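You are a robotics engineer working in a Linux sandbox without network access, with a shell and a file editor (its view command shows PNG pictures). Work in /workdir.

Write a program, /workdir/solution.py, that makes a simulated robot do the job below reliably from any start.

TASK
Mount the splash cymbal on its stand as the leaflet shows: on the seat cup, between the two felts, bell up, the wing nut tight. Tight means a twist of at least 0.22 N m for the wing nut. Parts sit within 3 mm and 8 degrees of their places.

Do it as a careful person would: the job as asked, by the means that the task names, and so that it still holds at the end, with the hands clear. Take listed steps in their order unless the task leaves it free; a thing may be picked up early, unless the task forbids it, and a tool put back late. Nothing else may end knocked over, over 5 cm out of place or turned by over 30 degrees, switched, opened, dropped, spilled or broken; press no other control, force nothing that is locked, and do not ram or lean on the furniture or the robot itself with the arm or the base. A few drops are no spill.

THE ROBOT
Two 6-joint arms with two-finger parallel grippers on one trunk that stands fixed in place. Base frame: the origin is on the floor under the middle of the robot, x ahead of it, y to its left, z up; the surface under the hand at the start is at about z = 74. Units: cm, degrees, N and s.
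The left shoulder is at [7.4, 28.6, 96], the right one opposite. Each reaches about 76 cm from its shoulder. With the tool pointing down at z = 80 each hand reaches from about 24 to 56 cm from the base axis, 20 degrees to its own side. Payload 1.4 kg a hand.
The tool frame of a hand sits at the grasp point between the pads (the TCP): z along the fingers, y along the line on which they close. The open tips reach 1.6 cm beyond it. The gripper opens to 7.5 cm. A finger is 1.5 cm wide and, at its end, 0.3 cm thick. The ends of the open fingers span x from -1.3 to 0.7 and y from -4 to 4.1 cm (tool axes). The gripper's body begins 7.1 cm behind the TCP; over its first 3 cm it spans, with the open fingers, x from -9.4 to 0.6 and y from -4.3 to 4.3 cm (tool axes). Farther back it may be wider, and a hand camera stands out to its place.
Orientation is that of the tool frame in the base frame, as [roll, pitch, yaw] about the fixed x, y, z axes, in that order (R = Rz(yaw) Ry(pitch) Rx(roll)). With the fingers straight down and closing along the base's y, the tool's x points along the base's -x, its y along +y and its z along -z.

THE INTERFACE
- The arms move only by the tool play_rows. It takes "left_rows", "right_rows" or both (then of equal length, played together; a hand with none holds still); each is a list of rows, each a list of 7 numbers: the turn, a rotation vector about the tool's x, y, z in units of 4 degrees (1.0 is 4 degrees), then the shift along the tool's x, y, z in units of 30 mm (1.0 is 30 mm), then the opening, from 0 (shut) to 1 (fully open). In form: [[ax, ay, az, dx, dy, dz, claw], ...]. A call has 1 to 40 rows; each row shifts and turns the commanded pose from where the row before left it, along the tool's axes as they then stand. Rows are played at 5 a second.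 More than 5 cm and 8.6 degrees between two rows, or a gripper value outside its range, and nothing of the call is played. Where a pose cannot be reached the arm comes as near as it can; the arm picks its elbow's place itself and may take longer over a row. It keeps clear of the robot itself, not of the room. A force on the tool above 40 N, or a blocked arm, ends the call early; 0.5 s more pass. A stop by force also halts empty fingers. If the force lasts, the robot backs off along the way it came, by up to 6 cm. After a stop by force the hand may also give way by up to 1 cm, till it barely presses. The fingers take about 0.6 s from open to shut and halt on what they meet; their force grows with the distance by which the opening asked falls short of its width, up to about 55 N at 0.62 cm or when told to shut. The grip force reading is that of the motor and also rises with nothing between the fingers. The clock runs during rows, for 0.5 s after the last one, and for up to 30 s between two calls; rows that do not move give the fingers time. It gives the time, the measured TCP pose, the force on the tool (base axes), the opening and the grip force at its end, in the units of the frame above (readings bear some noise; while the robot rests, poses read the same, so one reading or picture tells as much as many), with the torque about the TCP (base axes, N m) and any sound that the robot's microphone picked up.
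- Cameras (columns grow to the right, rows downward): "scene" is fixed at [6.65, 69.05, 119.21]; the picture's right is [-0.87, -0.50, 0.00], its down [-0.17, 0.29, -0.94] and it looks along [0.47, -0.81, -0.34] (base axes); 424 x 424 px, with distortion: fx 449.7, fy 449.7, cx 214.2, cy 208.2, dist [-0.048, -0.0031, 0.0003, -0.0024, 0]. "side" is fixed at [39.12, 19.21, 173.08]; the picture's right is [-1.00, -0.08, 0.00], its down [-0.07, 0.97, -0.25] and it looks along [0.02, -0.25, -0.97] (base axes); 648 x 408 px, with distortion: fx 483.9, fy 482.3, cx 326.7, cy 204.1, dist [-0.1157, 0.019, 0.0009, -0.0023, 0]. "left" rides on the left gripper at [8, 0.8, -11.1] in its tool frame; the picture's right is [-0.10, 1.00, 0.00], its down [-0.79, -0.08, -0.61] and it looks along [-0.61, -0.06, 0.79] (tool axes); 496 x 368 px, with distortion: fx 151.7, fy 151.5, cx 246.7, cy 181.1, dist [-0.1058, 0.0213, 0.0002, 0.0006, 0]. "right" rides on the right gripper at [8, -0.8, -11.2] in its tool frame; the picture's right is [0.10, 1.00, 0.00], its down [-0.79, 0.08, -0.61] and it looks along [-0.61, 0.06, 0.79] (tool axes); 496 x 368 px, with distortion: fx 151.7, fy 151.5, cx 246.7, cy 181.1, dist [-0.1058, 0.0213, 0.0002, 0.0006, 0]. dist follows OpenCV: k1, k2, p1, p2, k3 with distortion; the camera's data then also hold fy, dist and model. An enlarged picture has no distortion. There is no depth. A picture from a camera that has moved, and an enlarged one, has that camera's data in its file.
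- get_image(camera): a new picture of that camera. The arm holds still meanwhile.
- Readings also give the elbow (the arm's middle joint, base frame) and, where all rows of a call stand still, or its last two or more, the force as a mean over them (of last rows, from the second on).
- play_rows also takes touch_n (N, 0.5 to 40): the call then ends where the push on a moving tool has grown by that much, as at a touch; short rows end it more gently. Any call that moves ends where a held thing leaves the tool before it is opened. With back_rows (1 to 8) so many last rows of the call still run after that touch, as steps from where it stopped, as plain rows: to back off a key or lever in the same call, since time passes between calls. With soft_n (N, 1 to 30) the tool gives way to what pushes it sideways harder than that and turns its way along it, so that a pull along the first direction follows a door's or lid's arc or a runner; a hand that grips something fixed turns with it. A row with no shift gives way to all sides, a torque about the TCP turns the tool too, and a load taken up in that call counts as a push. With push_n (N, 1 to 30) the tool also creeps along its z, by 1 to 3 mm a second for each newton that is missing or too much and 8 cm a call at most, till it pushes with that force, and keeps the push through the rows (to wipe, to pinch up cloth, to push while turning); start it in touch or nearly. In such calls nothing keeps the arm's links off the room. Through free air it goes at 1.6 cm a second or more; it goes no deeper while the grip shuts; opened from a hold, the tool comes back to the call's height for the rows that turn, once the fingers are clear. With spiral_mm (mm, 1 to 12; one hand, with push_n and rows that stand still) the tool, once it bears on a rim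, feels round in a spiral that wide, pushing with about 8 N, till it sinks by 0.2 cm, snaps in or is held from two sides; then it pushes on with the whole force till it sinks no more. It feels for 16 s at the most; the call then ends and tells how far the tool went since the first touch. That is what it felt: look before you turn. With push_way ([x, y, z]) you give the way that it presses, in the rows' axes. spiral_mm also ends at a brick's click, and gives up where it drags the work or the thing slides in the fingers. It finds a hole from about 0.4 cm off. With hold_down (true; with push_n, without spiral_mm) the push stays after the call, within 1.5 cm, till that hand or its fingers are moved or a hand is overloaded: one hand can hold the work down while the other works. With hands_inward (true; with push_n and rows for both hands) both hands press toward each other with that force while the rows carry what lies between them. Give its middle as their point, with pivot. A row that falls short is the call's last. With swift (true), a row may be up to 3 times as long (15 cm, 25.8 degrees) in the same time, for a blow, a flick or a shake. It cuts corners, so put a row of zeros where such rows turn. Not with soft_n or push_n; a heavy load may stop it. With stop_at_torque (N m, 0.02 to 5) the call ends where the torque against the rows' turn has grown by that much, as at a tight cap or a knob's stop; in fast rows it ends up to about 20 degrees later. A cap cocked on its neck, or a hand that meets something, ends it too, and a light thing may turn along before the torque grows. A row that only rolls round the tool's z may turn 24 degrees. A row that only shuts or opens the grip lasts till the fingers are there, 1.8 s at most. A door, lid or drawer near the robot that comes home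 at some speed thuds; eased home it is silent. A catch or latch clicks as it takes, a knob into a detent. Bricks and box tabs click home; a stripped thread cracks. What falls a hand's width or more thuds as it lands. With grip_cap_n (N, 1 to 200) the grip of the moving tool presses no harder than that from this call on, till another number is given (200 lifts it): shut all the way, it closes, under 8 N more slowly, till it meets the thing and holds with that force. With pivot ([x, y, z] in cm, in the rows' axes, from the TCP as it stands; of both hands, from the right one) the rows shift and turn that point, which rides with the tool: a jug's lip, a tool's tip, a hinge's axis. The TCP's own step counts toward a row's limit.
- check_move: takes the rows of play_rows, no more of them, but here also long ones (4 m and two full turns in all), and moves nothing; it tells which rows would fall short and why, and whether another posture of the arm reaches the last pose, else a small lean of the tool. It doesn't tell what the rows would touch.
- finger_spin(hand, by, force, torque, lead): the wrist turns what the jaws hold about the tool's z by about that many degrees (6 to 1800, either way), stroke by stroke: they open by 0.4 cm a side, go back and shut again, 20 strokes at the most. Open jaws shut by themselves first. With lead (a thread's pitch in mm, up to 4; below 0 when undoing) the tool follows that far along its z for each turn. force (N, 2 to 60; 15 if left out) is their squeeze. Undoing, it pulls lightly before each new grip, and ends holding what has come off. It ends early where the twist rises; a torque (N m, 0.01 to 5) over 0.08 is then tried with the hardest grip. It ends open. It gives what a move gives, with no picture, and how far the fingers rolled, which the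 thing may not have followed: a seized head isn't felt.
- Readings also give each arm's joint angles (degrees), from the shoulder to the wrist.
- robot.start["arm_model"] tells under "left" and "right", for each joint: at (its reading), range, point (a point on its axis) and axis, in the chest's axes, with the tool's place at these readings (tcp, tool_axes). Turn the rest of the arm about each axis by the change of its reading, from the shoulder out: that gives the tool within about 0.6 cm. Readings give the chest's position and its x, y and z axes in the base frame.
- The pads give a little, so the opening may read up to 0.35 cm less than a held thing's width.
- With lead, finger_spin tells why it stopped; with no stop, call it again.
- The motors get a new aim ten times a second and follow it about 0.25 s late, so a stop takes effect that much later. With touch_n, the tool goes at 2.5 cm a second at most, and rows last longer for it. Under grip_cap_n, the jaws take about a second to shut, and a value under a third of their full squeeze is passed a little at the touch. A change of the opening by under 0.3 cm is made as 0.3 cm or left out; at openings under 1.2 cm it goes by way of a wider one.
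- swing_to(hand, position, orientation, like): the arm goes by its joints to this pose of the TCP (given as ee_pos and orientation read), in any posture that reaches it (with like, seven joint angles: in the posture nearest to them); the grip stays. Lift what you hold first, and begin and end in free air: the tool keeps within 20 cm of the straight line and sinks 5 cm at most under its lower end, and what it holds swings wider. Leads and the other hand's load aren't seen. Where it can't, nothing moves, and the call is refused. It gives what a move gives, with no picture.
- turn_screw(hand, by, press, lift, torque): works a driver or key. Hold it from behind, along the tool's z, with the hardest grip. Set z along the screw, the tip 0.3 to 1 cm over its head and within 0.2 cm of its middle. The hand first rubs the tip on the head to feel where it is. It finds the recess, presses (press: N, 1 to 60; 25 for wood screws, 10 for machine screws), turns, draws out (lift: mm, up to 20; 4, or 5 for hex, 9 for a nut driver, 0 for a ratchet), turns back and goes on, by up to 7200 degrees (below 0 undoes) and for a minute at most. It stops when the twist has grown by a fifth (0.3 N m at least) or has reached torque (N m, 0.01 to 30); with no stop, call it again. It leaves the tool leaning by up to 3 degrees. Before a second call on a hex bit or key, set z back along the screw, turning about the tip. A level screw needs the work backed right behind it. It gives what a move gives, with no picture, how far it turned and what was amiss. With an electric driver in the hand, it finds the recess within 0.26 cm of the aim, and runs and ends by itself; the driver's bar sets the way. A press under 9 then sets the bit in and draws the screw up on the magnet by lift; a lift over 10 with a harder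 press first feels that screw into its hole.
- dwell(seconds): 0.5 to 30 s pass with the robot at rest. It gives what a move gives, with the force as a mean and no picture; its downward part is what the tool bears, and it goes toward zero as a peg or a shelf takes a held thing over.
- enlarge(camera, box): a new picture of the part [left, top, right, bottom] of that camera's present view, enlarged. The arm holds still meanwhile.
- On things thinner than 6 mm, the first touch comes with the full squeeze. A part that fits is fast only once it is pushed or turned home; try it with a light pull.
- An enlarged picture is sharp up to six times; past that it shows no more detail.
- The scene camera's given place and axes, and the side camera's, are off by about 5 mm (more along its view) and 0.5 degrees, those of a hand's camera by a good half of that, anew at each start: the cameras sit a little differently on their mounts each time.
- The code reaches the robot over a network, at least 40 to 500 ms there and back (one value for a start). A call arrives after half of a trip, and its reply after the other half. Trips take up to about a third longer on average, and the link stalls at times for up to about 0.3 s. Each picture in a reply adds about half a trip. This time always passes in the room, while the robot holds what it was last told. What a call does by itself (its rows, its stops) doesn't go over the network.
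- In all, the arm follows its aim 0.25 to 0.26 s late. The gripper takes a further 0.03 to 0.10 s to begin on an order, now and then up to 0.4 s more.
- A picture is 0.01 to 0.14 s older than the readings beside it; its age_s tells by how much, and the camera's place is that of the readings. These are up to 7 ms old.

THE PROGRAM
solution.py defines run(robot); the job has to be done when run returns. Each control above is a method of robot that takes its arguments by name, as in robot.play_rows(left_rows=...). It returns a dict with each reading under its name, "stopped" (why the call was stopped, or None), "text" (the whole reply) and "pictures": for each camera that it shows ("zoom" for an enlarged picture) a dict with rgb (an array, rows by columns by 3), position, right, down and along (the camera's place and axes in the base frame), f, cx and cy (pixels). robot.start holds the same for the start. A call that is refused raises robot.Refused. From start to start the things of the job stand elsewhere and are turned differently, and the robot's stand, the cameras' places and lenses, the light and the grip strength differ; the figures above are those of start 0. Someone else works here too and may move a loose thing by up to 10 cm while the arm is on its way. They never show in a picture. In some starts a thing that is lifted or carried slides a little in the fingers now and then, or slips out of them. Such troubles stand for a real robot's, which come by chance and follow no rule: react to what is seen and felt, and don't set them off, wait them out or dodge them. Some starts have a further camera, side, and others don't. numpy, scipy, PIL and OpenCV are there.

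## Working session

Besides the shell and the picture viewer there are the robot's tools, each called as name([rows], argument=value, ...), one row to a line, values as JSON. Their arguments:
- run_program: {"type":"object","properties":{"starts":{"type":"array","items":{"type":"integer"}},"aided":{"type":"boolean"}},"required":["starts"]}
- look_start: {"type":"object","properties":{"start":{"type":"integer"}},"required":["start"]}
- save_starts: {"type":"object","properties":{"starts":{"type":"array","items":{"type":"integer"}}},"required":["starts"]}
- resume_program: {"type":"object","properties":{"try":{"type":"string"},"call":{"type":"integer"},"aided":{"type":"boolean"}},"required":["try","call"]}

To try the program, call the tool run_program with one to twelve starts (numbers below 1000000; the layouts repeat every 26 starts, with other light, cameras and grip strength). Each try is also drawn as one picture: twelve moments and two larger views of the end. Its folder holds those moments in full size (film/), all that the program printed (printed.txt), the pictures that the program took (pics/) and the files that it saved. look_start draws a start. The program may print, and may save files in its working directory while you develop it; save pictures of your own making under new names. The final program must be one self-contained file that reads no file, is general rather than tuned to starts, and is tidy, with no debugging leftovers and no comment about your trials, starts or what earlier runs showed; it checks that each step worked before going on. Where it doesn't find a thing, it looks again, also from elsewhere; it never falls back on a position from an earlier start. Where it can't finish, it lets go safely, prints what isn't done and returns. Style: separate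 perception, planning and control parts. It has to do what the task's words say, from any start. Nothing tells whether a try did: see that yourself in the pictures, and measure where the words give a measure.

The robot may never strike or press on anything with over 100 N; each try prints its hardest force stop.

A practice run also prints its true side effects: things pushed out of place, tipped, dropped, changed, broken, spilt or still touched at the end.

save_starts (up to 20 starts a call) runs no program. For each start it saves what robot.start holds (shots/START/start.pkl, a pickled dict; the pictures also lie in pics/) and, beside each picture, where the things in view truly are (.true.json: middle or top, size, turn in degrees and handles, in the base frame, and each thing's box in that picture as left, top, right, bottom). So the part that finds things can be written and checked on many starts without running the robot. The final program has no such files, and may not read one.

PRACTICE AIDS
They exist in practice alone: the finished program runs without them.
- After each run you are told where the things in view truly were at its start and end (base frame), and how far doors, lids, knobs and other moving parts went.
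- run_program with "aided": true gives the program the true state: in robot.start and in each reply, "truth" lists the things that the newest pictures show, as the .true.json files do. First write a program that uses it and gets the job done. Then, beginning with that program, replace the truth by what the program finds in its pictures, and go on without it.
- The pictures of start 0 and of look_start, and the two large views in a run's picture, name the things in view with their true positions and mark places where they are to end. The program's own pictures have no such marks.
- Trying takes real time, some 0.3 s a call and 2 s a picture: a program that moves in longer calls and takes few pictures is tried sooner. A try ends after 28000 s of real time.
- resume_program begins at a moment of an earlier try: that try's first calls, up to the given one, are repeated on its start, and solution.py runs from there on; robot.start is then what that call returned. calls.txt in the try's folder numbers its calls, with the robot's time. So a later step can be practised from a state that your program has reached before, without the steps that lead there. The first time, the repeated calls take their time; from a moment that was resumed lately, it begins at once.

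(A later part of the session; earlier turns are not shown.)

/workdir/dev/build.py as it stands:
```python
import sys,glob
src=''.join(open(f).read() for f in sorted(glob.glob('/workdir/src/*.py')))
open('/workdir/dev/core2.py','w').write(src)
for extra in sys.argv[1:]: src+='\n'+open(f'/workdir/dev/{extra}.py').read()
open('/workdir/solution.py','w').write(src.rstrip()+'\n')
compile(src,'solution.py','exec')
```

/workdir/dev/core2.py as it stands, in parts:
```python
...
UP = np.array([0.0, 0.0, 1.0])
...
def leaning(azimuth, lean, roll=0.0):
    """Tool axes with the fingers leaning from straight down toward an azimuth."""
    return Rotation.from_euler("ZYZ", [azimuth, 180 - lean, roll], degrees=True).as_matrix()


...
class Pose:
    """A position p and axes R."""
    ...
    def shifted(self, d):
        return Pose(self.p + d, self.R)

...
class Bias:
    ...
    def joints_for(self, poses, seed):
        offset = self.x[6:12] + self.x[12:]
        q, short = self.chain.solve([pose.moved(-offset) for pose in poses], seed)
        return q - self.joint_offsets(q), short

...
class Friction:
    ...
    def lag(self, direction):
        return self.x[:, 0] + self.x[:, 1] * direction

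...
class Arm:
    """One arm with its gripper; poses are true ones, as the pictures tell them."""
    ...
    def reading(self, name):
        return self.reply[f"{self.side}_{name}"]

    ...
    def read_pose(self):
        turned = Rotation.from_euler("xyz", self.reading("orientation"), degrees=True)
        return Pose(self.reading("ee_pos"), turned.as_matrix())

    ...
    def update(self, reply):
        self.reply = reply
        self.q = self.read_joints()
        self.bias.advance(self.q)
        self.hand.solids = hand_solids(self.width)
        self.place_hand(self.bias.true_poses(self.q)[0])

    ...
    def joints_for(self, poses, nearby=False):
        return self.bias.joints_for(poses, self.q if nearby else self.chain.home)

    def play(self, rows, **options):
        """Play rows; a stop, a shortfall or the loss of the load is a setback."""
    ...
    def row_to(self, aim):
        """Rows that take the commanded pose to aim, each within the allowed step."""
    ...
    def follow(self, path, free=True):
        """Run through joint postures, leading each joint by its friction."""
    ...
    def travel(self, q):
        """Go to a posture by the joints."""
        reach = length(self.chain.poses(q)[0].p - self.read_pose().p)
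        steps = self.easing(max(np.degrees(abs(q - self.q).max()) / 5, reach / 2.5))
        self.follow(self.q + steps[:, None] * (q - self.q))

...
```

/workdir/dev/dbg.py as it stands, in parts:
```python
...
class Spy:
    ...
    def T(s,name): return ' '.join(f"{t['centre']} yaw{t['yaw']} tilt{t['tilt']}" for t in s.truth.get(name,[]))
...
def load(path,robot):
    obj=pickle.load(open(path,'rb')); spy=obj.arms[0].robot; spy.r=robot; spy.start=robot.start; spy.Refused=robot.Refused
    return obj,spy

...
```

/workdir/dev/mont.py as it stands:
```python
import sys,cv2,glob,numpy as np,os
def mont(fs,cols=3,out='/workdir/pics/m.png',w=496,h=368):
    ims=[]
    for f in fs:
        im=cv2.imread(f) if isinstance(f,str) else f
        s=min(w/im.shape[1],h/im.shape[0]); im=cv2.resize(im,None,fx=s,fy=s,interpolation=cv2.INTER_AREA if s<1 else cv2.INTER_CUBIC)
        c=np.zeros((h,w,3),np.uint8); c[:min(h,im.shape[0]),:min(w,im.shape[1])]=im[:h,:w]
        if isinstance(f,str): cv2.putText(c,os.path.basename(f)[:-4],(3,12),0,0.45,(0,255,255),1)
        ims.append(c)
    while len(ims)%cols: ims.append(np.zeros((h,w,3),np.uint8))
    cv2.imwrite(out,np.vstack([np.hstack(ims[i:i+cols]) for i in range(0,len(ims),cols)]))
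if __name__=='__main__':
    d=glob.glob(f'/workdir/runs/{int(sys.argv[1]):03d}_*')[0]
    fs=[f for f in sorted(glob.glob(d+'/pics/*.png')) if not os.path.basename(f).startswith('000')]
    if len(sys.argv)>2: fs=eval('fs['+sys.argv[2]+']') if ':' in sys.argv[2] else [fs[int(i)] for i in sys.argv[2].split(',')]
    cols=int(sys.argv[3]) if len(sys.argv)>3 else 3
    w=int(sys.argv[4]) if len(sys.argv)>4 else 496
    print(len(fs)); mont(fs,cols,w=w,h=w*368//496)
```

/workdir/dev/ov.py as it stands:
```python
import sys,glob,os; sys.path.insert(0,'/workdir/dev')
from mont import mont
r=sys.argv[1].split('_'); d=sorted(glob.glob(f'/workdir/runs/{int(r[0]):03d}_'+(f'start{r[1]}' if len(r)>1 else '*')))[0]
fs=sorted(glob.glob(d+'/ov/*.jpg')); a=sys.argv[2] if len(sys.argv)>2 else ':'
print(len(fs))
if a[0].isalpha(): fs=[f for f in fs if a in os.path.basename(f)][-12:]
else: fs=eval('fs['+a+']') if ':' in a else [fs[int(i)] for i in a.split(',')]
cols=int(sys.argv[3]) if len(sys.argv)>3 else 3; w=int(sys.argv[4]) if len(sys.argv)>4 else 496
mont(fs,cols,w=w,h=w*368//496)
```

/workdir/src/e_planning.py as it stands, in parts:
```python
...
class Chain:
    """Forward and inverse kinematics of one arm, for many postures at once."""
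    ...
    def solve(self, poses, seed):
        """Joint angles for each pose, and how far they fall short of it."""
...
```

```bash
cd /workdir; ls runs/*/log.pkl; python3 - <<'E'
import pickle,glob,numpy as np
np.set_printoptions(precision=2,suppress=True,linewidth=200)
for f in sorted(glob.glob('runs/*/log.pkl')):
    try:
        q0,log=pickle.load(open(f,'rb'))
    except Exception as e: continue
    print(f,q0)
    for j in (1,2):
        L=log[j]; print('joint',j)
        for r in L: print(f'{r[0]:5.2f}',r[1:7]-q0,r[7:10],r[10:]-L[0,10:])
    for k in('d1','d2','d3'): print(k,log[k].std(0),log[k].mean(0))
E
```

```text
runs/004_start1/log.pkl
runs/005_start0/log.pkl
runs/006_start0/log.pkl
runs/006_start1/log.pkl
runs/006_start10/log.pkl
runs/006_start11/log.pkl
runs/006_start2/log.pkl
runs/006_start3/log.pkl
runs/006_start4/log.pkl
runs/006_start5/log.pkl
runs/006_start6/log.pkl
runs/006_start7/log.pkl
runs/006_start8/log.pkl
runs/006_start9/log.pkl
runs/007_start0/log.pkl
runs/007_start1/log.pkl
runs/008_start0/log.pkl
runs/013_start0/log.pkl
runs/008_start0/log.pkl [29.91 18.93 86.86 42.01 92.73  4.32]
joint 1
 0.17 [-0.01  0.23 -0.2  -0.03  0.1  -0.  ] [45.21 -8.03 97.36] [0. 0. 0. 0. 0. 0.]
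 0.35 [ 0.    0.33 -0.35  0.12  0.09  0.01] [45.21 -8.02 97.35] [0. 0. 0. 0. 0. 0.]
 0.52 [ 0.02  0.29 -0.27  0.09  0.1   0.02] [45.19 -8.02 97.34] [0. 0. 0. 0. 0. 0.]
 0.70 [ 0.02  0.29 -0.25  0.06  0.1   0.02] [45.19 -8.02 97.33] [0. 0. 0. 0. 0. 0.]
 0.88 [ 0.03  0.31 -0.22  0.02  0.11  0.03] [45.19 -8.01 97.31] [0. 0. 0. 0. 0. 0.]
 1.05 [ 0.14  0.67 -0.26  0.11  0.18  0.05] [45.15 -7.96 97.05] [0.1 0.4 0.  0.1 0.1 0. ]
 1.22 [ 0.08  0.76 -0.38  0.23  0.14  0.01] [45.17 -7.99 97.03] [0.1 0.4 0.  0.  0.1 0. ]
 1.40 [ 0.09  0.67 -0.2  -0.05  0.16  0.01] [45.2  -7.97 97.04] [ 0.1  0.4  0.  -0.1  0.1  0. ]
 1.22 [ 0.09  0.67 -0.18 -0.07  0.16  0.01] [45.2  -7.97 97.03] [ 0.1  0.4  0.1 -0.1  0.   0. ]
 1.05 [ 0.07  0.74 -0.34  0.11  0.15  0.  ] [45.2  -7.98 97.04] [ 0.   0.4  0.  -0.1  0.   0. ]
 0.88 [ 0.08  0.72 -0.29  0.08  0.15  0.01] [45.19 -7.98 97.03] [ 0.   0.4  0.1 -0.1  0.   0. ]
 0.70 [ 0.09  0.7  -0.29  0.1   0.16  0.01] [45.18 -7.98 97.04] [ 0.   0.4  0.1 -0.1  0.   0. ]
 0.52 [ 0.17  0.7  -0.29  0.1   0.2   0.09] [45.15 -7.93 97.04] [0.1 0.4 0.1 0.  0.1 0. ]
 0.35 [ 0.13  0.69 -0.29  0.12  0.18  0.05] [45.16 -7.96 97.05] [0.1 0.4 0.1 0.  0.  0. ]
 0.17 [ 0.06  0.63 -0.23 -0.1   0.06 -0.02] [45.22 -7.95 97.09] [ 0.   0.3  0.1 -0.2  0.   0. ]
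 0.00 [ 0.05  0.62 -0.19 -0.12  0.05 -0.03] [45.22 -7.96 97.08] [ 0.   0.3  0.1 -0.2  0.   0. ]
-0.17 [ 0.05  0.62 -0.19 -0.12  0.05 -0.03] [45.22 -7.96 97.08] [ 0.   0.3  0.1 -0.2  0.   0. ]
-0.35 [ 0.12  0.55 -0.15 -0.1   0.09  0.04] [45.17 -7.93 97.1 ] [ 0.1  0.3  0.1 -0.1  0.   0. ]
-0.52 [ 0.09  0.37 -0.31  0.04  0.09 -0.  ] [45.19 -7.95 97.31] [ 0.1  0.   0.1 -0.2  0.   0. ]
-0.70 [ 0.09  0.34 -0.27  0.03  0.09 -0.01] [45.18 -7.96 97.31] [ 0.1  0.   0.1 -0.1  0.   0. ]
-0.88 [ 0.09  0.33 -0.32  0.1   0.14  0.08] [45.18 -7.97 97.34] [ 0.   0.   0.1 -0.1  0.   0. ]
-1.05 [ 0.07  0.25 -0.2  -0.04  0.14  0.06] [45.19 -7.98 97.35] [ 0.   0.   0.1 -0.1  0.   0. ]
-1.22 [ 0.04 -0.06 -0.13 -0.01  0.14  0.02] [45.16 -8.03 97.53] [ 0.  -0.3  0.1  0.   0.   0. ]
-1.40 [ 0.05 -0.05 -0.14 -0.    0.14  0.03] [45.16 -8.02 97.53] [ 0.  -0.3  0.   0.   0.   0. ]
-1.22 [ 0.1  -0.13 -0.27  0.11  0.18  0.07] [45.15 -7.99 97.65] [ 0.  -0.5  0.1  0.   0.   0. ]
-1.05 [ 0.07 -0.15 -0.17  0.03  0.16  0.05] [45.15 -8.01 97.62] [ 0.  -0.4  0.1  0.   0.   0. ]
-0.88 [ 0.09 -0.14 -0.23  0.08  0.17  0.06] [45.15 -8.   97.64] [ 0.  -0.5  0.1  0.   0.   0. ]
-0.70 [ 0.09 -0.14 -0.21  0.06  0.17  0.06] [45.15 -8.   97.63] [ 0.  -0.4  0.1  0.   0.   0. ]
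-0.52 [ 0.12 -0.1  -0.33  0.34  0.12  0.01] [45.08 -8.   97.63] [ 0.1 -0.4  0.   0.2  0.   0. ]
-0.35 [ 0.09 -0.08 -0.31  0.3   0.16  0.07] [45.1  -8.02 97.61] [ 0.  -0.4  0.   0.2  0.   0. ]
-0.17 [ 0.09 -0.11 -0.23  0.05  0.17  0.06] [45.16 -7.99 97.62] [ 0.  -0.4  0.   0.   0.   0. ]
 0.00 [ 0.15 -0.12 -0.19  0.02  0.15  0.03] [45.13 -7.95 97.61] [ 0.1 -0.4  0.1  0.   0.   0. ]
joint 2
 0.15 [ 0.02  0.06  0.24 -0.08  0.14 -0.06] [45.07 -8.11 97.24] [0. 0. 0. 0. 0. 0.]
 0.30 [ 0.02  0.13  0.1   0.07  0.08 -0.14] [45.06 -8.1  97.24] [0. 0. 0. 0. 0. 0.]
 0.45 [ 0.11  0.05  0.27 -0.11  0.14 -0.07] [45.03 -8.05 97.23] [0.1 0.  0.  0.  0.  0. ]
 0.60 [ 0.07  0.08  0.22  0.21  0.09 -0.09] [44.95 -8.12 97.19] [0.  0.  0.  0.2 0.  0. ]
 0.75 [ 0.07  0.08  0.22  0.21  0.09 -0.09] [44.95 -8.12 97.19] [0.  0.  0.  0.2 0.  0. ]
 0.90 [ 0.06  0.09  0.32  0.19  0.08 -0.09] [44.92 -8.14 97.12] [0.  0.  0.1 0.2 0.  0. ]
 1.05 [ 0.07  0.15  0.71  0.15  0.16 -0.06] [44.8  -8.22 96.85] [0.  0.  0.6 0.1 0.  0. ]
 1.20 [ 0.03  0.14  0.72  0.14  0.04 -0.1 ] [44.8  -8.22 96.85] [0.  0.  0.6 0.1 0.  0. ]
 1.05 [ 0.03  0.14  0.72  0.14  0.04 -0.1 ] [44.8  -8.22 96.85] [0.  0.  0.6 0.1 0.  0. ]
 0.90 [ 0.05  0.16  0.71  0.14  0.04 -0.09] [44.8  -8.21 96.85] [0.  0.  0.6 0.2 0.  0. ]
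 0.75 [ 0.05  0.16  0.71  0.14  0.04 -0.09] [44.8  -8.21 96.85] [0.  0.  0.5 0.2 0.  0. ]
 0.60 [ 0.04  0.17  0.66  0.17  0.04 -0.09] [44.81 -8.21 96.86] [0.  0.  0.5 0.1 0.  0. ]
 0.45 [ 0.05  0.14  0.65  0.12  0.05 -0.08] [44.83 -8.19 96.9 ] [0.  0.  0.5 0.2 0.  0. ]
 0.30 [ 0.19  0.1   0.4   0.2   0.09 -0.06] [44.84 -8.07 97.06] [0.2 0.  0.3 0.1 0.  0. ]
 0.15 [ 0.1   0.09  0.31  0.1   0.06 -0.15] [44.94 -8.09 97.14] [0.1 0.  0.1 0.2 0.  0. ]
 0.00 [ 0.09  0.1   0.25  0.16  0.11 -0.07] [44.95 -8.1  97.16] [0.1 0.  0.1 0.1 0.  0. ]
-0.15 [ 0.08  0.17  0.09  0.25  0.1  -0.08] [44.98 -8.09 97.19] [0.1 0.  0.  0.2 0.  0. ]
-0.30 [ 0.08  0.14  0.05  0.13  0.12 -0.08] [45.04 -8.06 97.26] [ 0.   0.  -0.1  0.2  0.   0. ]
-0.45 [-0.02  0.09 -0.59  0.01  0.07 -0.12] [45.34 -7.97 97.7 ] [ 0.   0.  -0.7  0.   0.   0. ]
-0.60 [ 0.12  0.09 -0.51 -0.08  0.09 -0.09] [45.29 -7.88 97.66] [ 0.1  0.  -0.8  0.   0.   0. ]
-0.75 [ 0.11  0.16 -0.8   0.15  0.09 -0.1 ] [45.32 -7.87 97.75] [ 0.1  0.  -0.9  0.1  0.   0. ]
-0.90 [ 0.11  0.11 -0.75  0.05  0.15 -0.02] [45.34 -7.87 97.77] [ 0.1  0.  -0.9  0.   0.   0. ]
-1.05 [ 0.17  0.12 -0.79  0.07  0.13 -0.05] [45.32 -7.82 97.78] [ 0.1  0.  -0.9  0.   0.   0. ]
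-1.20 [ 0.16  0.1  -1.07  0.07  0.05 -0.07] [45.41 -7.75 97.97] [ 0.2  0.  -1.2  0.1  0.   0.1]
-1.05 [ 0.09  0.08 -1.03  0.04  0.01 -0.14] [45.43 -7.8  97.96] [ 0.1  0.  -1.2  0.   0.   0. ]
-0.90 [ 0.08  0.1  -1.03  0.03  0.   -0.14] [45.44 -7.8  97.95] [ 0.1  0.  -1.3  0.1  0.   0. ]
-0.75 [ 0.08  0.09 -1.02  0.03  0.06 -0.06] [45.44 -7.81 97.95] [ 0.1  0.  -1.2  0.   0.   0. ]
-0.60 [ 0.09  0.12 -0.82 -0.1   0.05 -0.05] [45.41 -7.82 97.83] [ 0.1  0.  -1.  -0.1  0.   0. ]
-0.45 [ 0.06  0.14 -0.85  0.21  0.06 -0.14] [45.33 -7.9  97.78] [ 0.1  0.  -1.   0.3  0.   0. ]
-0.30 [ 0.06  0.14 -0.85  0.21  0.06 -0.14] [45.33 -7.9  97.78] [ 0.1  0.  -1.   0.2  0.   0. ]
-0.15 [ 0.06  0.15 -0.78  0.23  0.05 -0.14] [45.3  -7.92 97.73] [ 0.1  0.  -0.9  0.2  0.   0. ]
 0.00 [ 0.08  0.07 -0.37  0.    0.06 -0.11] [45.22 -7.94 97.58] [ 0.1  0.  -0.6  0.   0.   0. ]
d1 [0.07 0.08 0.13 0.13 0.07 0.08 0.06 0.05 0.09] [ 0.05  0.36 -0.26  0.07  0.07 -0.04  0.07  0.06 -0.12]
d2 [0.08 0.14 0.29 0.2  0.07 0.08 0.08 0.07 0.14] [ 0.04  0.42 -0.47  0.14 -0.06 -0.02  0.1   0.12 -0.05]
d3 [0.12 0.11 0.19 0.14 0.08 0.13 0.06 0.08 0.09] [ 0.07  0.32 -0.35  0.17 -0.04 -0.04  0.04  0.1  -0.06]
```

```bash
cd /workdir; cat > dev/x_motion.py <<'E'
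import pickle
def run(robot):
    a=Arm(robot,'right'); rng=np.random.default_rng(0); log={}
    P=Pose([50,-3,101],leaning(32,32))
    a.travel(a.joints_for([P])[0][0])
    def rec(): return np.r_[np.degrees(a.chain.solve([a.aim],a.q)[0][0]),np.degrees(a.q),np.array(a.reading('joint angles'))[Chain.JOINTS],a.aim.p,a.read_pose().p,a.reading('wrist_force')]
    def go(ps): a.play([r for p in ps for r in a.row_to(p)]); return rec()
    P=a.aim
    for name,d,n in(('z',UP*-.06,30),('y',np.array([0,.05,0]),16)):
        log[name]=np.array([go([P.shifted(s*d)]*2) for s in np.r_[np.arange(1,n),np.arange(n,-1,-1)]])
    log['big']=np.array([go([P.shifted(-s*.6*UP)]*2) for s in np.r_[np.arange(1,9),np.arange(7,-1,-1)]])
    out=[]
    for s0,s in zip(np.r_[np.arange(0,8),np.arange(8,0,-1)],np.r_[np.arange(1,9),np.arange(7,-1,-1)]):
        out.append(go([P.shifted(-(s0+(s-s0)*t)*.6*UP) for t in np.r_[np.linspace(0,1,7)[1:],1]]))
    log['slow']=np.array(out)
    out=[]
    for k in range(4):
        out.append(go([P.shifted(-(k+1)*.6*UP)]))
        for _ in range(3): a.update(robot.dwell(seconds=1)); out.append(rec())
    log['dwell']=np.array(out)
    pickle.dump(log,open('log.pkl','wb'))
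E
python3 dev/build.py x_motion
```

```text
(no output)
```

run_program(starts=[1], aided=true)

```text
start 1: the program ran to its end; ended at 172 s after 141 calls; force stops 0; side effects: none; picture: runs/022_start1/film.png
truly, at the start (base frame, cm): seat cup middle [45.5, -15.5, 76.7], turned -90.0 degrees; cymbal felt middle [55.1, -17.3, 75.5], turned 28.0 degrees; splash cymbal middle [50.0, 15.0, 80.4], turned -90.0 degrees; cymbal felt middle [54.0, -24.0, 75.5], turned -90.0 degrees; wing nut middle [45.0, -24.0, 76.1], turned -65.0 degrees; cymbal stand middle [50.0, -3.0, 83.3], turned -90.0 degrees; grey parts board middle [50.0, -3.0, 77.8], turned -90.0 degrees
truly, at the end (base frame, cm): seat cup middle [45.5, -15.5, 76.7], turned -90.0 degrees; cymbal felt middle [55.1, -17.3, 75.5], turned 28.0 degrees; splash cymbal middle [50.0, 15.0, 80.4], turned -90.0 degrees; cymbal felt middle [54.0, -24.0, 75.5], turned -90.0 degrees; wing nut middle [45.0, -24.0, 76.1], turned -65.0 degrees; cymbal stand middle [50.0, -3.0, 83.3], turned -90.0 degrees; grey parts board middle [50.0, -3.0, 77.8], turned -90.0 degrees; leaflet middle [76.8, 2.6, 87.3], turned -91.0 degrees
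```

```bash
cd /workdir; python3 - <<'E'
import pickle,glob,numpy as np
np.set_printoptions(precision=2,suppress=True,linewidth=200,floatmode='fixed',sign=' ')
log=pickle.load(open('runs/022_start1/log.pkl','rb'))
for k in('z','big','slow','dwell'):
    L=log[k]; print(k,L[0,:6])
    for r in (L[:45] if k=='z' else L): print((r[:6]-L[0,:6])[1:4],'lag',(r[:6]-r[6:12])[:4],'raw',(r[12:18]-L[0,:6])[1:4],'err',r[21:24]-r[18:21])
E
```

```text
z [31.76 38.29 48.83 59.68 90.08 -0.71]
[ 0.00  0.00  0.00] lag [ 0.14  0.69 -0.24 -0.53] raw [-0.59  0.07  0.62] err [-0.29 -0.18  0.37]
[-0.06  0.25 -0.19] lag [ 0.05  0.50  0.27 -0.76] raw [-0.59  0.17  0.42] err [-0.26 -0.10  0.47]
[-0.13  0.50 -0.37] lag [ 0.03  0.42  0.50 -0.91] raw [-0.59  0.17  0.42] err [-0.26 -0.08  0.51]
[-0.19  0.74 -0.55] lag [ 0.04  0.47  0.54 -0.79] raw [-0.69  0.27  0.22] err [-0.21 -0.06  0.59]
[-0.25  0.99 -0.74] lag [ 0.03  0.40  0.77 -0.95] raw [-0.69  0.27  0.22] err [-0.21 -0.05  0.64]
[-0.31  1.23 -0.92] lag [ 0.04  0.33  0.96 -0.88] raw [-0.69  0.27 -0.08] err [-0.14 -0.00  0.71]
[-0.37  1.47 -1.10] lag [ 0.06  0.33  0.93 -0.75] raw [-0.69  0.47 -0.28] err [-0.09  0.01  0.71]
[-0.43  1.71 -1.28] lag [ 0.06  0.22  1.25 -0.96] raw [-0.69  0.47 -0.38] err [-0.08  0.02  0.77]
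[-0.49  1.94 -1.46] lag [ 0.05  0.22  0.72 -0.62] raw [-0.79  1.27 -0.88] err [-0.09  0.02  0.51]
[-0.54  2.18 -1.64] lag [ 0.03  0.12  0.98 -0.69] raw [-0.69  1.27 -0.98] err [-0.05  0.06  0.57]
[-0.60  2.41 -1.82] lag [ 0.03  0.11  1.12 -0.82] raw [-0.69  1.37 -0.98] err [-0.06  0.06  0.62]
[-0.65  2.64 -1.99] lag [ 0.00  0.12  0.86 -0.66] raw [-0.79  1.77 -1.38] err [-0.08  0.07  0.50]
[-0.70  2.87 -2.17] lag [ 0.01  0.05  1.10 -0.83] raw [-0.69  1.77 -1.28] err [-0.07  0.07  0.55]
[-0.76  3.10 -2.34] lag [ 0.04  0.02  1.23 -0.94] raw [-0.79  1.87 -1.38] err [-0.06  0.05  0.59]
[-0.81  3.33 -2.52] lag [ 0.06  0.04  1.21 -0.83] raw [-0.79  2.07 -1.58] err [-0.02  0.05  0.61]
[-0.86  3.55 -2.69] lag [ 0.05 -0.07  1.13 -0.85] raw [-0.79  2.47 -1.88] err [-0.04  0.05  0.47]
[-0.91  3.77 -2.87] lag [ 0.03 -0.10  1.28 -0.87] raw [-0.79  2.47 -1.98] err [-0.02  0.09  0.53]
[-0.96  4.00 -3.04] lag [-0.00 -0.14  1.04 -0.69] raw [-0.89  3.07 -2.38] err [-0.02  0.11  0.38]
[-1.01  4.22 -3.21] lag [-0.00 -0.34  1.55 -1.10] raw [-0.89  3.07 -2.38] err [-0.02  0.11  0.44]
[-1.05  4.43 -3.38] lag [ 0.01 -0.22  1.34 -0.90] raw [-0.89  3.17 -2.48] err [-0.01  0.11  0.45]
[-1.10  4.65 -3.55] lag [ 0.02 -0.25  1.42 -0.96] raw [-0.89  3.27 -2.58] err [-0.00  0.10  0.47]
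[-1.15  4.87 -3.72] lag [-0.01 -0.20  0.84 -0.63] raw [-0.89  3.97 -2.98] err [-0.05  0.11  0.22]
[-1.19  5.08 -3.89] lag [ 0.02 -0.24  1.04 -0.79] raw [-0.89  3.97 -3.08] err [-0.04  0.09  0.28]
[-1.23  5.29 -4.06] lag [-0.02 -0.27  0.97 -0.69] raw [-0.99  4.27 -3.28] err [-0.02  0.10  0.23]
[-1.28  5.50 -4.23] lag [-0.02 -0.31  1.18 -0.86] raw [-0.99  4.27 -3.28] err [-0.02  0.10  0.29]
[-1.32  5.71 -4.39] lag [-0.06 -0.33  0.87 -0.73] raw [-0.99  4.87 -3.68] err [-0.07  0.11  0.11]
[-1.36  5.92 -4.56] lag [-0.04 -0.38  1.10 -0.90] raw [-0.99  4.87 -3.78] err [-0.06  0.10  0.17]
[-1.40  6.13 -4.72] lag [-0.04 -0.42  1.27 -1.04] raw [-0.99  4.97 -3.78] err [-0.06  0.10  0.22]
[-1.44  6.33 -4.89] lag [-0.02 -0.46  1.13 -0.86] raw [-0.99  5.27 -3.98] err [-0.02  0.10  0.13]
[-1.48  6.54 -5.05] lag [-0.01 -0.43  0.89 -0.65] raw [-1.09  5.67 -4.38] err [-0.01  0.10  0.05]
[-1.44  6.33 -4.89] lag [-0.01 -0.43  0.76 -0.51] raw [-0.99  5.57 -4.38] err [-0.00  0.11 -0.01]
[-1.40  6.13 -4.72] lag [-0.01 -0.39  0.56 -0.35] raw [-0.99  5.57 -4.38] err [-0.00  0.11 -0.07]
[-1.36  5.92 -4.56] lag [-0.01 -0.35  0.35 -0.18] raw [-0.99  5.57 -4.38] err [-0.00  0.11 -0.13]
[-1.32  5.71 -4.39] lag [-0.06 -0.31  0.17 -0.04] raw [-0.99  5.57 -4.38] err [-0.02  0.14 -0.18]
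[-1.28  5.50 -4.23] lag [-0.07 -0.22 -0.13  0.16] raw [-0.99  5.47 -4.28] err [-0.04  0.14 -0.24]
[-1.23  5.29 -4.06] lag [-0.04 -0.21 -0.20  0.23] raw [-0.99  5.47 -4.18] err [-0.02  0.12 -0.27]
[-1.19  5.08 -3.89] lag [-0.00 -0.18 -0.42  0.41] raw [-0.99  5.37 -4.18] err [-0.00  0.10 -0.34]
[-1.15  4.87 -3.72] lag [-0.07 -0.17 -0.35  0.33] raw [-0.99  5.17 -3.98] err [-0.04  0.14 -0.30]
[-1.10  4.65 -3.55] lag [-0.08 -0.15 -0.50  0.46] raw [-0.99  5.17 -3.98] err [-0.04  0.15 -0.35]
[-1.05  4.43 -3.38] lag [-0.04 -0.18 -0.09  0.18] raw [-0.89  4.57 -3.58] err [-0.01  0.13 -0.18]
[-1.01  4.22 -3.21] lag [-0.00 -0.16 -0.13  0.10] raw [-0.89  4.47 -3.38] err [-0.03  0.08 -0.20]
[-0.96  4.00 -3.04] lag [-0.07 -0.09 -0.14  0.15] raw [-0.89  4.07 -3.08] err [-0.05  0.13 -0.14]
[-0.91  3.77 -2.87] lag [-0.07 -0.10 -0.25  0.26] raw [-0.89  4.07 -3.08] err [-0.04  0.14 -0.19]
[-0.86  3.55 -2.69] lag [-0.03 -0.11  0.18 -0.06] raw [-0.79  3.47 -2.78] err [-0.02  0.11 -0.00]
[-0.81  3.33 -2.52] lag [-0.03 -0.11  0.03  0.09] raw [-0.79  3.47 -2.78] err [-0.01  0.12 -0.06]
big [31.76 37.75 51.01 58.04 90.08 -0.71]
[ 0.00  0.00  0.00] lag [-0.32 -0.68  0.43 -0.44] raw [ 0.65 -0.31  0.36] err [-0.16  0.27 -0.41]
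[-0.51  2.25 -1.74] lag [-0.32 -0.91  0.44 -0.51] raw [ 0.35  1.89 -1.24] err [-0.17  0.26 -0.62]
[-0.94  4.36 -3.42] lag [-0.30 -0.89  0.62 -0.52] raw [ 0.05  3.59 -2.74] err [-0.12  0.27 -0.49]
[-1.30  6.34 -5.03] lag [-0.27 -0.95  0.71 -0.64] raw [-0.35  5.59 -4.34] err [-0.12  0.23 -0.51]
[-1.60  8.20 -6.60] lag [-0.13 -0.54  0.36 -0.20] raw [-1.05  7.79 -6.34] err [-0.02  0.15 -0.29]
[-1.84  9.96 -8.12] lag [ 0.01 -0.61  0.63 -0.31] raw [-1.25  9.29 -7.74] err [ 0.09  0.07 -0.20]
[-2.03 11.64 -9.61] lag [ 0.09 -0.39  0.37 -0.27] raw [-1.55 11.19 -9.24] err [ 0.06 -0.03 -0.16]
[ -2.16  13.23 -11.06] lag [ 0.18 -0.33  0.14 -0.30] raw [ -1.85  12.99 -10.74] err [ 0.02 -0.15 -0.25]
[-2.03 11.64 -9.61] lag [ 0.18 -0.29 -1.13  0.43] raw [-1.75 12.69 -9.94] err [-0.12 -0.24 -0.86]
[-1.84  9.96 -8.12] lag [ 0.18 -0.23 -0.64  0.58] raw [-1.65 10.59 -8.74] err [ 0.09 -0.11 -0.49]
[-1.60  8.20 -6.60] lag [ 0.09 -0.04 -0.90  0.46] raw [-1.55  9.09 -7.04] err [-0.07 -0.11 -0.50]
[-1.30  6.33 -5.03] lag [ 0.07  0.12 -0.96  0.56] raw [-1.45  7.39 -5.64] err [-0.06 -0.08 -0.38]
[-0.94  4.36 -3.42] lag [ 0.06  0.47 -0.84  0.69] raw [-1.35  5.09 -3.94] err [-0.00 -0.03  0.02]
[-0.51  2.25 -1.74] lag [ 0.06  0.63 -0.65  0.63] raw [-1.15  2.89 -2.34] err [ 0.02 -0.01  0.27]
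[-0.00  0.00 -0.00] lag [ 0.02  0.80 -1.31  0.82] raw [-0.95  1.49 -0.94] err [-0.10 -0.05  0.06]
[ 0.61 -2.43  1.82] lag [ 0.00  0.75 -0.68  0.44] raw [-0.15 -1.61  1.26] err [-0.08 -0.02  0.33]
slow [31.76 37.75 51.01 58.04 90.08 -0.71]
[ 0.00  0.00  0.00] lag [ 0.03  0.45  0.71 -0.54] raw [-0.35 -0.81  0.66] err [-0.05 -0.03  0.72]
[-0.51  2.25 -1.74] lag [ 0.01 -0.10  1.51 -1.10] raw [-0.55  0.89 -0.74] err [-0.00  0.02  0.63]
[-0.94  4.36 -3.42] lag [-0.01 -0.37  1.73 -1.24] raw [-0.65  2.79 -2.24] err [ 0.03  0.06  0.50]
[-1.30  6.33 -5.03] lag [ 0.02 -0.49  1.36 -1.05] raw [-0.75  4.89 -3.84] err [ 0.03  0.03  0.21]
[-1.60  8.20 -6.60] lag [-0.01 -0.72  1.59 -1.26] raw [-0.95  6.69 -5.44] err [ 0.03  0.06  0.12]
[-1.84  9.96 -8.12] lag [-0.01 -0.95  1.77 -1.40] raw [-1.05  8.49 -6.94] err [ 0.05  0.07 -0.00]
[-2.03 11.64 -9.61] lag [ 0.01 -1.03  2.01 -1.47] raw [-1.15  9.79 -8.24] err [ 0.12  0.09  0.07]
[ -2.16  13.23 -11.06] lag [ 0.09 -0.96  2.07 -1.49] raw [-1.25 11.29 -9.64] err [ 0.17  0.05  0.16]
[-2.03 11.64 -9.61] lag [ 0.11 -0.82  0.47 -0.24] raw [-1.15 11.09 -9.34] err [ 0.11 -0.01 -0.47]
[-1.84  9.96 -8.12] lag [ 0.05 -0.66  0.30 -0.23] raw [-1.15  9.49 -7.74] err [ 0.04 -0.00 -0.43]
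[-1.60  8.20 -6.60] lag [ 0.06 -0.57  0.49 -0.31] raw [-1.05  7.69 -6.24] err [ 0.07  0.01 -0.25]
[-1.30  6.33 -5.03] lag [ 0.05 -0.38  0.37 -0.17] raw [-0.95  5.99 -4.94] err [ 0.07  0.02 -0.14]
[-0.94  4.36 -3.42] lag [ 0.05 -0.19 -0.10  0.11] raw [-0.85  4.69 -3.64] err [ 0.03 -0.00 -0.21]
[-0.51  2.25 -1.74] lag [ 0.07  0.03  0.05  0.04] raw [-0.65  2.39 -1.84] err [ 0.04 -0.01  0.06]
[ 0.00 -0.00  0.00] lag [ 0.03  0.47 -0.19  0.14] raw [-0.45  0.09 -0.04] err [-0.04 -0.01  0.32]
[ 0.61 -2.43  1.82] lag [ 0.07  0.61 -0.44  0.34] raw [-0.15 -1.71  1.36] err [-0.02 -0.04  0.33]
dwell [31.76 37.75 51.01 58.04 90.08 -0.71]
[ 0.00  0.00  0.00] lag [ 0.09  0.32  0.62 -0.43] raw [-0.35 -0.51  0.36] err [-0.00 -0.05  0.58]
[ 0.00 -0.00  0.00] lag [ 0.07  0.36  0.48 -0.32] raw [-0.35 -0.51  0.36] err [-0.01 -0.03  0.54]
[ 0.00 -0.00  0.00] lag [ 0.04  0.30  0.57 -0.35] raw [-0.35 -0.51  0.36] err [-0.01 -0.00  0.54]
[ 0.00 -0.00  0.00] lag [ 0.04  0.16  0.82 -0.57] raw [-0.35 -0.51  0.36] err [-0.01 -0.00  0.53]
[-0.51  2.25 -1.74] lag [ 0.06  0.04  0.25 -0.28] raw [-0.55  2.09 -1.44] err [-0.02 -0.04  0.14]
[-0.51  2.25 -1.74] lag [ 0.09  0.00  0.24 -0.33] raw [-0.55  2.09 -1.44] err [-0.03 -0.06  0.09]
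[-0.51  2.25 -1.74] lag [ 0.08  0.04  0.16 -0.28] raw [-0.55  2.09 -1.44] err [-0.04 -0.06  0.08]
[-0.51  2.25 -1.74] lag [ 0.08  0.05  0.12 -0.25] raw [-0.55  2.09 -1.44] err [-0.04 -0.06  0.07]
[-0.94  4.36 -3.42] lag [ 0.06 -0.35  0.65 -0.59] raw [-0.65  3.89 -2.94] err [-0.00 -0.02 -0.01]
[-0.94  4.36 -3.42] lag [ 0.08 -0.27  0.36 -0.38] raw [-0.65  3.99 -2.94] err [-0.00 -0.04 -0.08]
[-0.94  4.36 -3.42] lag [ 0.09 -0.22  0.29 -0.35] raw [-0.65  3.99 -2.94] err [-0.01 -0.05 -0.08]
[-0.94  4.36 -3.42] lag [ 0.09 -0.35  0.52 -0.55] raw [-0.65  3.99 -2.94] err [-0.01 -0.05 -0.09]
[-1.30  6.33 -5.03] lag [ 0.06 -0.59  0.83 -0.72] raw [-0.75  5.59 -4.34] err [ 0.02 -0.01 -0.14]
[-1.30  6.33 -5.03] lag [ 0.04 -0.56  0.80 -0.73] raw [-0.75  5.69 -4.34] err [-0.00 -0.00 -0.13]
[-1.30  6.33 -5.03] lag [ 0.04 -0.56  0.77 -0.70] raw [-0.75  5.69 -4.34] err [-0.00 -0.00 -0.14]
[-1.30  6.33 -5.03] lag [ 0.03 -0.53  0.73 -0.68] raw [-0.75  5.69 -4.34] err [-0.01 -0.00 -0.14]
```

```bash
cd /workdir; python3 - <<'E'
import pickle,glob,numpy as np
np.set_printoptions(precision=2,suppress=True,linewidth=200,floatmode='fixed',sign=' ')
FL=pickle.load(open('runs/021_start1/follow.pkl','rb'))
K=np.array([80,80,80,12,10,10])
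X=[];Y=[]
for f in FL:
    if f['side']!='right' or f['n']>320: continue
    J=f['J'].copy(); J[:3]/=100
    tau=-J.T@np.r_[f['F'],f['T']]
    X.append(np.degrees(f['aim']-f['q'])); Y.append(tau)
    if 27<f['n']<70: print(f['n'],'lag',X[-1],'tau/K',np.degrees(tau/K))
X,Y=np.array(X),np.array(Y)
for j in range(6): print(j,np.corrcoef(X[:,j],Y[:,j])[0,1],np.polyfit(np.radians(X[:,j]),Y[:,j],1),Y[:,j].std())
log=pickle.load(open('runs/022_start1/log.pkl','rb'))
for k in('big','slow'): print(k); print(np.c_[(log[k][:,:6]-log[k][:,12:18])[:,1:4],log[k][:,-3:]])
E
```

```text
28 lag [ 0.14 -1.14  0.15 -0.43  0.47 -0.14] tau/K [-0.10  0.31  0.70  4.06  0.39  0.02]
29 lag [-0.11 -1.11 -0.29 -0.07 -0.28 -0.07] tau/K [ 0.02 -0.35  0.03  1.79 -0.17 -0.15]
30 lag [ 0.12 -0.94  0.22 -0.38 -0.17  0.36] tau/K [ 0.36  0.46  0.72  3.64 -1.06  0.46]
31 lag [-0.08  0.66  0.08  0.11  0.25 -0.27] tau/K [-0.03  0.20  0.01 -0.74  0.26  0.12]
32 lag [ 0.20 -1.10  1.13 -1.07  0.01  0.49] tau/K [-0.25  0.30  0.64  3.61  0.50 -0.07]
37 lag [ 0.11 -1.16 -0.33  0.37  0.22 -0.01] tau/K [-0.02 -0.41 -0.23  0.07  0.25 -0.29]
38 lag [-0.06 -1.04 -0.42  0.16 -0.22  0.12] tau/K [-0.01 -0.32 -0.62 -3.34 -0.02  0.11]
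39 lag [ 0.11 -0.89  0.67 -0.52  0.48  0.14] tau/K [ 0.19  0.41  0.64  3.18 -0.50  0.22]
44 lag [-0.08  0.74 -0.47  0.31  0.22 -0.28] tau/K [-0.26 -0.49 -0.52 -1.95  0.72 -0.10]
45 lag [-0.08  0.53 -0.27  0.05 -0.12 -0.15] tau/K [ 0.05 -0.40 -0.70 -3.67 -0.09 -0.01]
46 lag [ 0.09 -1.04 -0.12  0.15  0.41  0.33] tau/K [ 0.40 -0.35 -0.03  1.20 -0.90  0.44]
47 lag [-0.02 -1.03 -0.75  0.39  0.43  0.12] tau/K [-0.28 -0.32 -0.19 -0.20  0.59 -0.13]
48 lag [ 0.11 -1.00  0.96 -0.69  0.49  0.06] tau/K [-0.04  0.11  0.42  2.70  0.19 -0.06]
53 lag [ 0.07  0.63 -1.06  0.57  0.37 -0.16] tau/K [-0.27 -0.42 -0.52 -2.21  0.92 -0.01]
54 lag [ 0.08  0.46 -0.48  0.19 -0.13  0.25] tau/K [ 0.34 -0.63 -0.89 -4.23 -0.72  0.12]
55 lag [-0.01 -0.79 -0.15  0.20 -0.12  0.24] tau/K [ 0.04  0.41  0.65  3.36 -0.30  0.28]
56 lag [ 0.06  0.58  0.83 -0.83  0.14  0.25] tau/K [ 0.07  0.05 -0.02 -0.49 -0.19 -0.14]
61 lag [ 0.13 -0.88  0.86 -0.74 -0.17  0.31] tau/K [-0.01  0.18  0.39  2.16 -0.09  0.00]
62 lag [ 0.13 -0.74  0.47 -0.50  0.21  0.27] tau/K [ 0.02  0.26  0.60  3.44 -0.20  0.11]
63 lag [ 0.05  0.71 -0.26  0.16 -0.24  0.33] tau/K [ 0.10 -0.02  0.15  1.11 -0.19  0.16]
64 lag [-0.03  0.61  0.47 -0.47 -0.22 -0.09] tau/K [-0.48 -0.07 -0.15 -0.87  1.23 -0.27]
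65 lag [-0.05  0.67  0.56 -0.72 -0.28 -0.10] tau/K [-0.02  0.23  0.12 -0.03  0.04 -0.12]
66 lag [ 0.04  0.57  0.62 -0.68 -0.28 -0.11] tau/K [-0.12 -0.06 -0.30 -1.89  0.22  0.07]
67 lag [ 0.00  0.62  0.39 -0.40 -0.36  0.19] tau/K [-0.20 -0.14  0.05  0.85  0.58 -0.04]
68 lag [-0.03  0.64  0.51 -0.64 -0.26 -0.01] tau/K [-0.11  0.21  0.16  0.33  0.11 -0.10]
0 0.04769548000939919 [ 4.56  0.02] 0.27256782457075324
1 -0.03708818713524201 [-0.95 -0.02] 0.3823476407163266
2 0.43671388536829187 [ 20.51   0.06] 0.5491106654668821
3 -0.16382176563637044 [-8.02  0.06] 0.4367529922175005
4 0.08123708025035437 [ 1.19 -0.01] 0.09100024282792571
5 0.15904944967940643 [ 1.77  0.00] 0.050363180191310905
big
[[-0.65  0.31 -0.36  2.20  1.70  0.50]
 [-0.86  0.37 -0.50  1.10  1.10  1.00]
 [-0.99  0.77 -0.67  3.80  2.20  1.10]
 [-0.95  0.75 -0.69  3.90  2.20  1.40]
 [-0.55  0.41 -0.26  2.50  1.10  0.60]
 [-0.59  0.67 -0.38  2.90  0.80  1.90]
 [-0.47  0.45 -0.37  2.00  1.00  0.60]
 [-0.31  0.24 -0.32  1.80  0.20  0.60]
 [-0.27 -1.05  0.33 -2.20  0.40 -0.90]
 [-0.19 -0.63  0.62 -0.80  0.40 -0.80]
 [-0.05 -0.89  0.44 -1.00 -0.70 -0.80]
 [ 0.15 -1.05  0.61 -0.60  0.00 -0.30]
 [ 0.41 -0.73  0.53  0.10 -0.30 -0.90]
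 [ 0.64 -0.63  0.60 -1.90 -0.90 -1.60]
 [ 0.95 -1.49  0.94 -1.30 -1.90 -1.00]
 [ 0.76 -0.82  0.57 -1.50 -0.40 -0.90]]
slow
[[ 0.35  0.81 -0.66 -0.10  0.00  0.30]
 [ 0.04  1.37 -1.00  1.00  0.10  0.90]
 [-0.29  1.57 -1.17  1.40 -0.40  0.80]
 [-0.55  1.45 -1.19  1.10  0.30  0.10]
 [-0.65  1.51 -1.16  1.30  0.60  0.80]
 [-0.79  1.47 -1.18  1.20  0.50  1.10]
 [-0.87  1.85 -1.37  2.40  1.10  1.30]
 [-0.91  1.94 -1.42  2.80  1.20  0.50]
 [-0.87  0.55 -0.27 -0.60 -0.70 -1.20]
 [-0.69  0.47 -0.38 -0.40  0.00 -1.60]
 [-0.55  0.51 -0.36 -1.00 -0.60 -1.50]
 [-0.35  0.35 -0.09 -1.70 -1.10 -0.60]
 [-0.09 -0.33  0.23 -1.30 -0.90 -1.10]
 [ 0.14 -0.13  0.10 -1.00 -0.60 -1.20]
 [ 0.45 -0.09  0.04 -1.00 -1.00 -1.90]
 [ 0.76 -0.72  0.47 -2.50 -0.80 -1.10]]
```

```bash
cd /workdir; cat > dev/x_motion.py <<'E'
import pickle
def run(robot):
    a=Arm(robot,'right'); rng=np.random.default_rng(0); log=[]
    P=Pose([50,-3,101],leaning(32,32))
    a.travel(a.joints_for([P])[0][0])
    def rec(): return np.r_[np.degrees(a.chain.solve([a.aim],a.q)[0][0]),np.degrees(a.q),np.array(a.reading('joint angles'))[Chain.JOINTS],a.aim.p,a.read_pose().p,a.reply['time_s']]
    def go(ps): a.play([r for p in ps for r in a.row_to(p)]); return rec()
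    P=a.aim
    modes=dict(A=[1,1],B=np.r_[np.linspace(0,1,7)[1:],1],C=[1]*8)
    for cyc in range(4):
        for m,ts in modes.items():
            for s0,s in zip([0,1,2,3,2,1],[1,2,3,2,1,0]):
                log.append((m,s-s0,go([P.shifted(-(s0+(s-s0)*t)*.6*UP) for t in ts])))
    for k in range(25): a.update(robot.dwell(seconds=3)); log.append(('W',0,rec()))
    for k in range(15): log.append(('Z',0,go([P]*10)))
    pickle.dump(log,open('log.pkl','wb'))
E
python3 dev/build.py x_motion
```

```text
(no output)
```

run_program(starts=[1], aided=true)

```text
start 1: the program ran to its end; ended at 262 s after 113 calls; force stops 0; side effects: none; picture: runs/023_start1/film.png
truly, at the start (base frame, cm): seat cup middle [45.5, -15.5, 76.7], turned -90.0 degrees; cymbal felt middle [55.1, -17.3, 75.5], turned 28.0 degrees; splash cymbal middle [50.0, 15.0, 80.4], turned -90.0 degrees; cymbal felt middle [54.0, -24.0, 75.5], turned -90.0 degrees; wing nut middle [45.0, -24.0, 76.1], turned -65.0 degrees; cymbal stand middle [50.0, -3.0, 83.3], turned -90.0 degrees; grey parts board middle [50.0, -3.0, 77.8], turned -90.0 degrees
truly, at the end (base frame, cm): seat cup middle [45.5, -15.5, 76.7], turned -90.0 degrees; cymbal felt middle [55.1, -17.3, 75.5], turned 28.0 degrees; splash cymbal middle [50.0, 15.0, 80.4], turned -90.0 degrees; cymbal felt middle [54.0, -24.0, 75.5], turned -90.0 degrees; wing nut middle [45.0, -24.0, 76.1], turned -65.0 degrees; cymbal stand middle [50.0, -3.0, 83.3], turned -90.0 degrees; grey parts board middle [50.0, -3.0, 77.8], turned -90.0 degrees; leaflet middle [76.8, 2.6, 87.3], turned -91.0 degrees
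```

```bash
cd /workdir; python3 - <<'E'
import pickle,glob,numpy as np
np.set_printoptions(precision=2,suppress=True,linewidth=200,floatmode='fixed',sign=' ')
log=pickle.load(open('runs/023_start1/log.pkl','rb'))
for i in range(0,72,6):
    L=np.array([r for m,d,r in log[i:i+6]]); lag=L[:,:6]-L[:,12:18]
    print(log[i][0],f'{L[0,-1]:.0f}','j2',lag[:,1],'j3',lag[:,2],'j4',lag[:,3],'z',L[:,23]-L[:,20])
L=np.array([r for m,d,r in log[72:]]); lag=L[:,:6]-L[:,12:18]
print(lag[::3]); print((L[:,21:24]-L[:,18:21])[::3])
E
```

```text
A 6 j2 [ 0.25  0.04 -0.19  0.04  0.35  0.66] j3 [ 0.61  0.47  0.17 -1.23 -0.29 -0.52] j4 [-0.56 -0.40 -0.37  0.50  0.34  0.37] z [ 0.54  0.27 -0.13 -0.60  0.17  0.37]
B 13 j2 [ 0.25 -0.06 -0.39 -0.06  0.25  0.66] j3 [ 1.01  0.87  1.17 -0.53 -0.59 -0.52] j4 [-0.66 -0.60 -0.87  0.40  0.44  0.47] z [ 0.67  0.37  0.23 -0.34 -0.03  0.30]
C 25 j2 [ 0.15 -0.16 -0.39 -0.06  0.25  0.66] j3 [ 0.91  0.97  0.87 -0.73 -0.49 -0.72] j4 [-0.46 -0.80 -0.67  0.30  0.54  0.57] z [ 0.64  0.31  0.03 -0.45  0.03  0.25]
A 38 j2 [ 0.25 -0.06 -0.39 -0.16  0.25  0.66] j3 [ 0.21  0.07  0.37 -0.33 -0.79 -0.82] j4 [-0.16 -0.30 -0.37  0.20  0.54  0.67] z [ 0.31 -0.04 -0.19 -0.27 -0.18  0.19]
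B 45 j2 [ 0.15 -0.16 -0.39 -0.16  0.25  0.66] j3 [ 0.71  0.97  0.77 -0.43 -1.09 -1.02] j4 [-0.46 -0.70 -0.67  0.30  0.84  0.67] z [ 0.53  0.31 -0.01 -0.30 -0.26  0.10]
C 57 j2 [ 0.15 -0.16 -0.39 -0.06  0.25  0.66] j3 [ 0.41  0.67 -0.13 -1.23 -0.69 -1.22] j4 [-0.16 -0.50 -0.17  0.50  0.44  0.87] z [ 0.40  0.17 -0.43 -0.71 -0.11  0.03]
A 69 j2 [ 0.25 -0.06 -0.39 -0.06  0.25  0.66] j3 [-0.19 -0.13 -0.03 -1.23 -0.99 -0.82] j4 [ 0.04 -0.10 -0.17  0.60  0.74  0.57] z [ 0.18 -0.13 -0.35 -0.65 -0.25  0.17]
B 76 j2 [ 0.25 -0.16 -0.39 -0.16  0.25  0.66] j3 [ 0.21  1.07  0.87 -0.53 -0.59 -0.82] j4 [-0.36 -0.70 -0.77  0.30  0.44  0.67] z [ 0.28  0.35  0.06 -0.36 -0.08  0.16]
C 89 j2 [ 0.25 -0.06 -0.39 -0.06  0.35  0.66] j3 [ 0.51 -0.03 -0.13 -1.33 -1.39 -1.12] j4 [-0.26 -0.30 -0.07  0.70  0.94  0.77] z [ 0.43 -0.11 -0.41 -0.73 -0.41  0.08]
A 101 j2 [ 0.25 -0.06 -0.39 -0.06  0.25  0.46] j3 [ 0.11  0.17  0.17 -0.93 -0.49 -0.72] j4 [ 0.04 -0.20 -0.17  0.50  0.64  0.67] z [ 0.30 -0.04 -0.24 -0.52 -0.00  0.12]
B 108 j2 [ 0.05 -0.26 -0.59 -0.16  0.15  0.46] j3 [ 0.41  0.77  1.07 -0.83 -0.89 -0.62] j4 [-0.36 -0.70 -0.87  0.60  0.64  0.57] z [ 0.27  0.11 -0.00 -0.58 -0.31  0.15]
C 120 j2 [ 0.15 -0.26 -0.49 -0.16  0.15  0.56] j3 [ 0.11  0.37  0.37 -0.73 -0.59 -1.02] j4 [-0.16 -0.40 -0.37  0.30  0.54  0.67] z [ 0.17 -0.02 -0.29 -0.58 -0.15 -0.00]
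[[-0.04  0.56 -0.92  0.57  0.18 -0.01]
 [-0.04  0.46 -0.82  0.57  0.18 -0.01]
 [-0.04  0.46 -0.72  0.57  0.18 -0.01]
 [-0.04  0.46 -0.62  0.57  0.18 -0.01]
 [-0.04  0.46 -0.62  0.57  0.18 -0.01]
 [-0.04  0.46 -0.52  0.57  0.18 -0.01]
 [-0.04  0.36 -0.52  0.57  0.08 -0.01]
 [-0.04  0.36 -0.42  0.47  0.08 -0.01]
 [-0.04  0.36 -0.42  0.47  0.08 -0.01]
 [-0.04  0.36 -0.42  0.47  0.08 -0.01]
 [-0.04  0.36 -0.42  0.47  0.08 -0.01]
 [-0.04  0.36 -0.42  0.47  0.08 -0.01]
 [-0.04  0.36 -0.42  0.47  0.08 -0.01]
 [-0.04  0.36 -0.42  0.47  0.08 -0.01]]
[[-0.11  0.06  0.02]
 [-0.09  0.09  0.05]
 [-0.07  0.10  0.08]
 [-0.04  0.09  0.14]
 [-0.03  0.09  0.15]
 [-0.02  0.10  0.16]
 [-0.02  0.10  0.17]
 [-0.02  0.10  0.17]
 [-0.01  0.10  0.17]
 [-0.01  0.10  0.16]
 [-0.01  0.10  0.16]
 [-0.01  0.10  0.16]
 [-0.01  0.10  0.15]
 [-0.01  0.09  0.15]]
```

```bash
cd /workdir; ls runs/021_start8/ov | tail -22; python3 dev/ov.py 021_8 -18: 4 372
```

```text
053_gauge.jpg
054_gauge.jpg
055_gauge.jpg
056_gauge.jpg
057_gauge.jpg
058_gauge.jpg
059_gauge.jpg
060_gauge.jpg
061_gauge.jpg
062_gauge.jpg
063_look.jpg
064_confirm.jpg
065_find_wing nut.jpg
066_look.jpg
067_confirm.jpg
068_find_wing nut.jpg
069_confirm.jpg
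070_confirm.jpg
071_find_wing nut.jpg
072_confirm.jpg
073_find_wing nut.jpg
074_confirm.jpg
74
```

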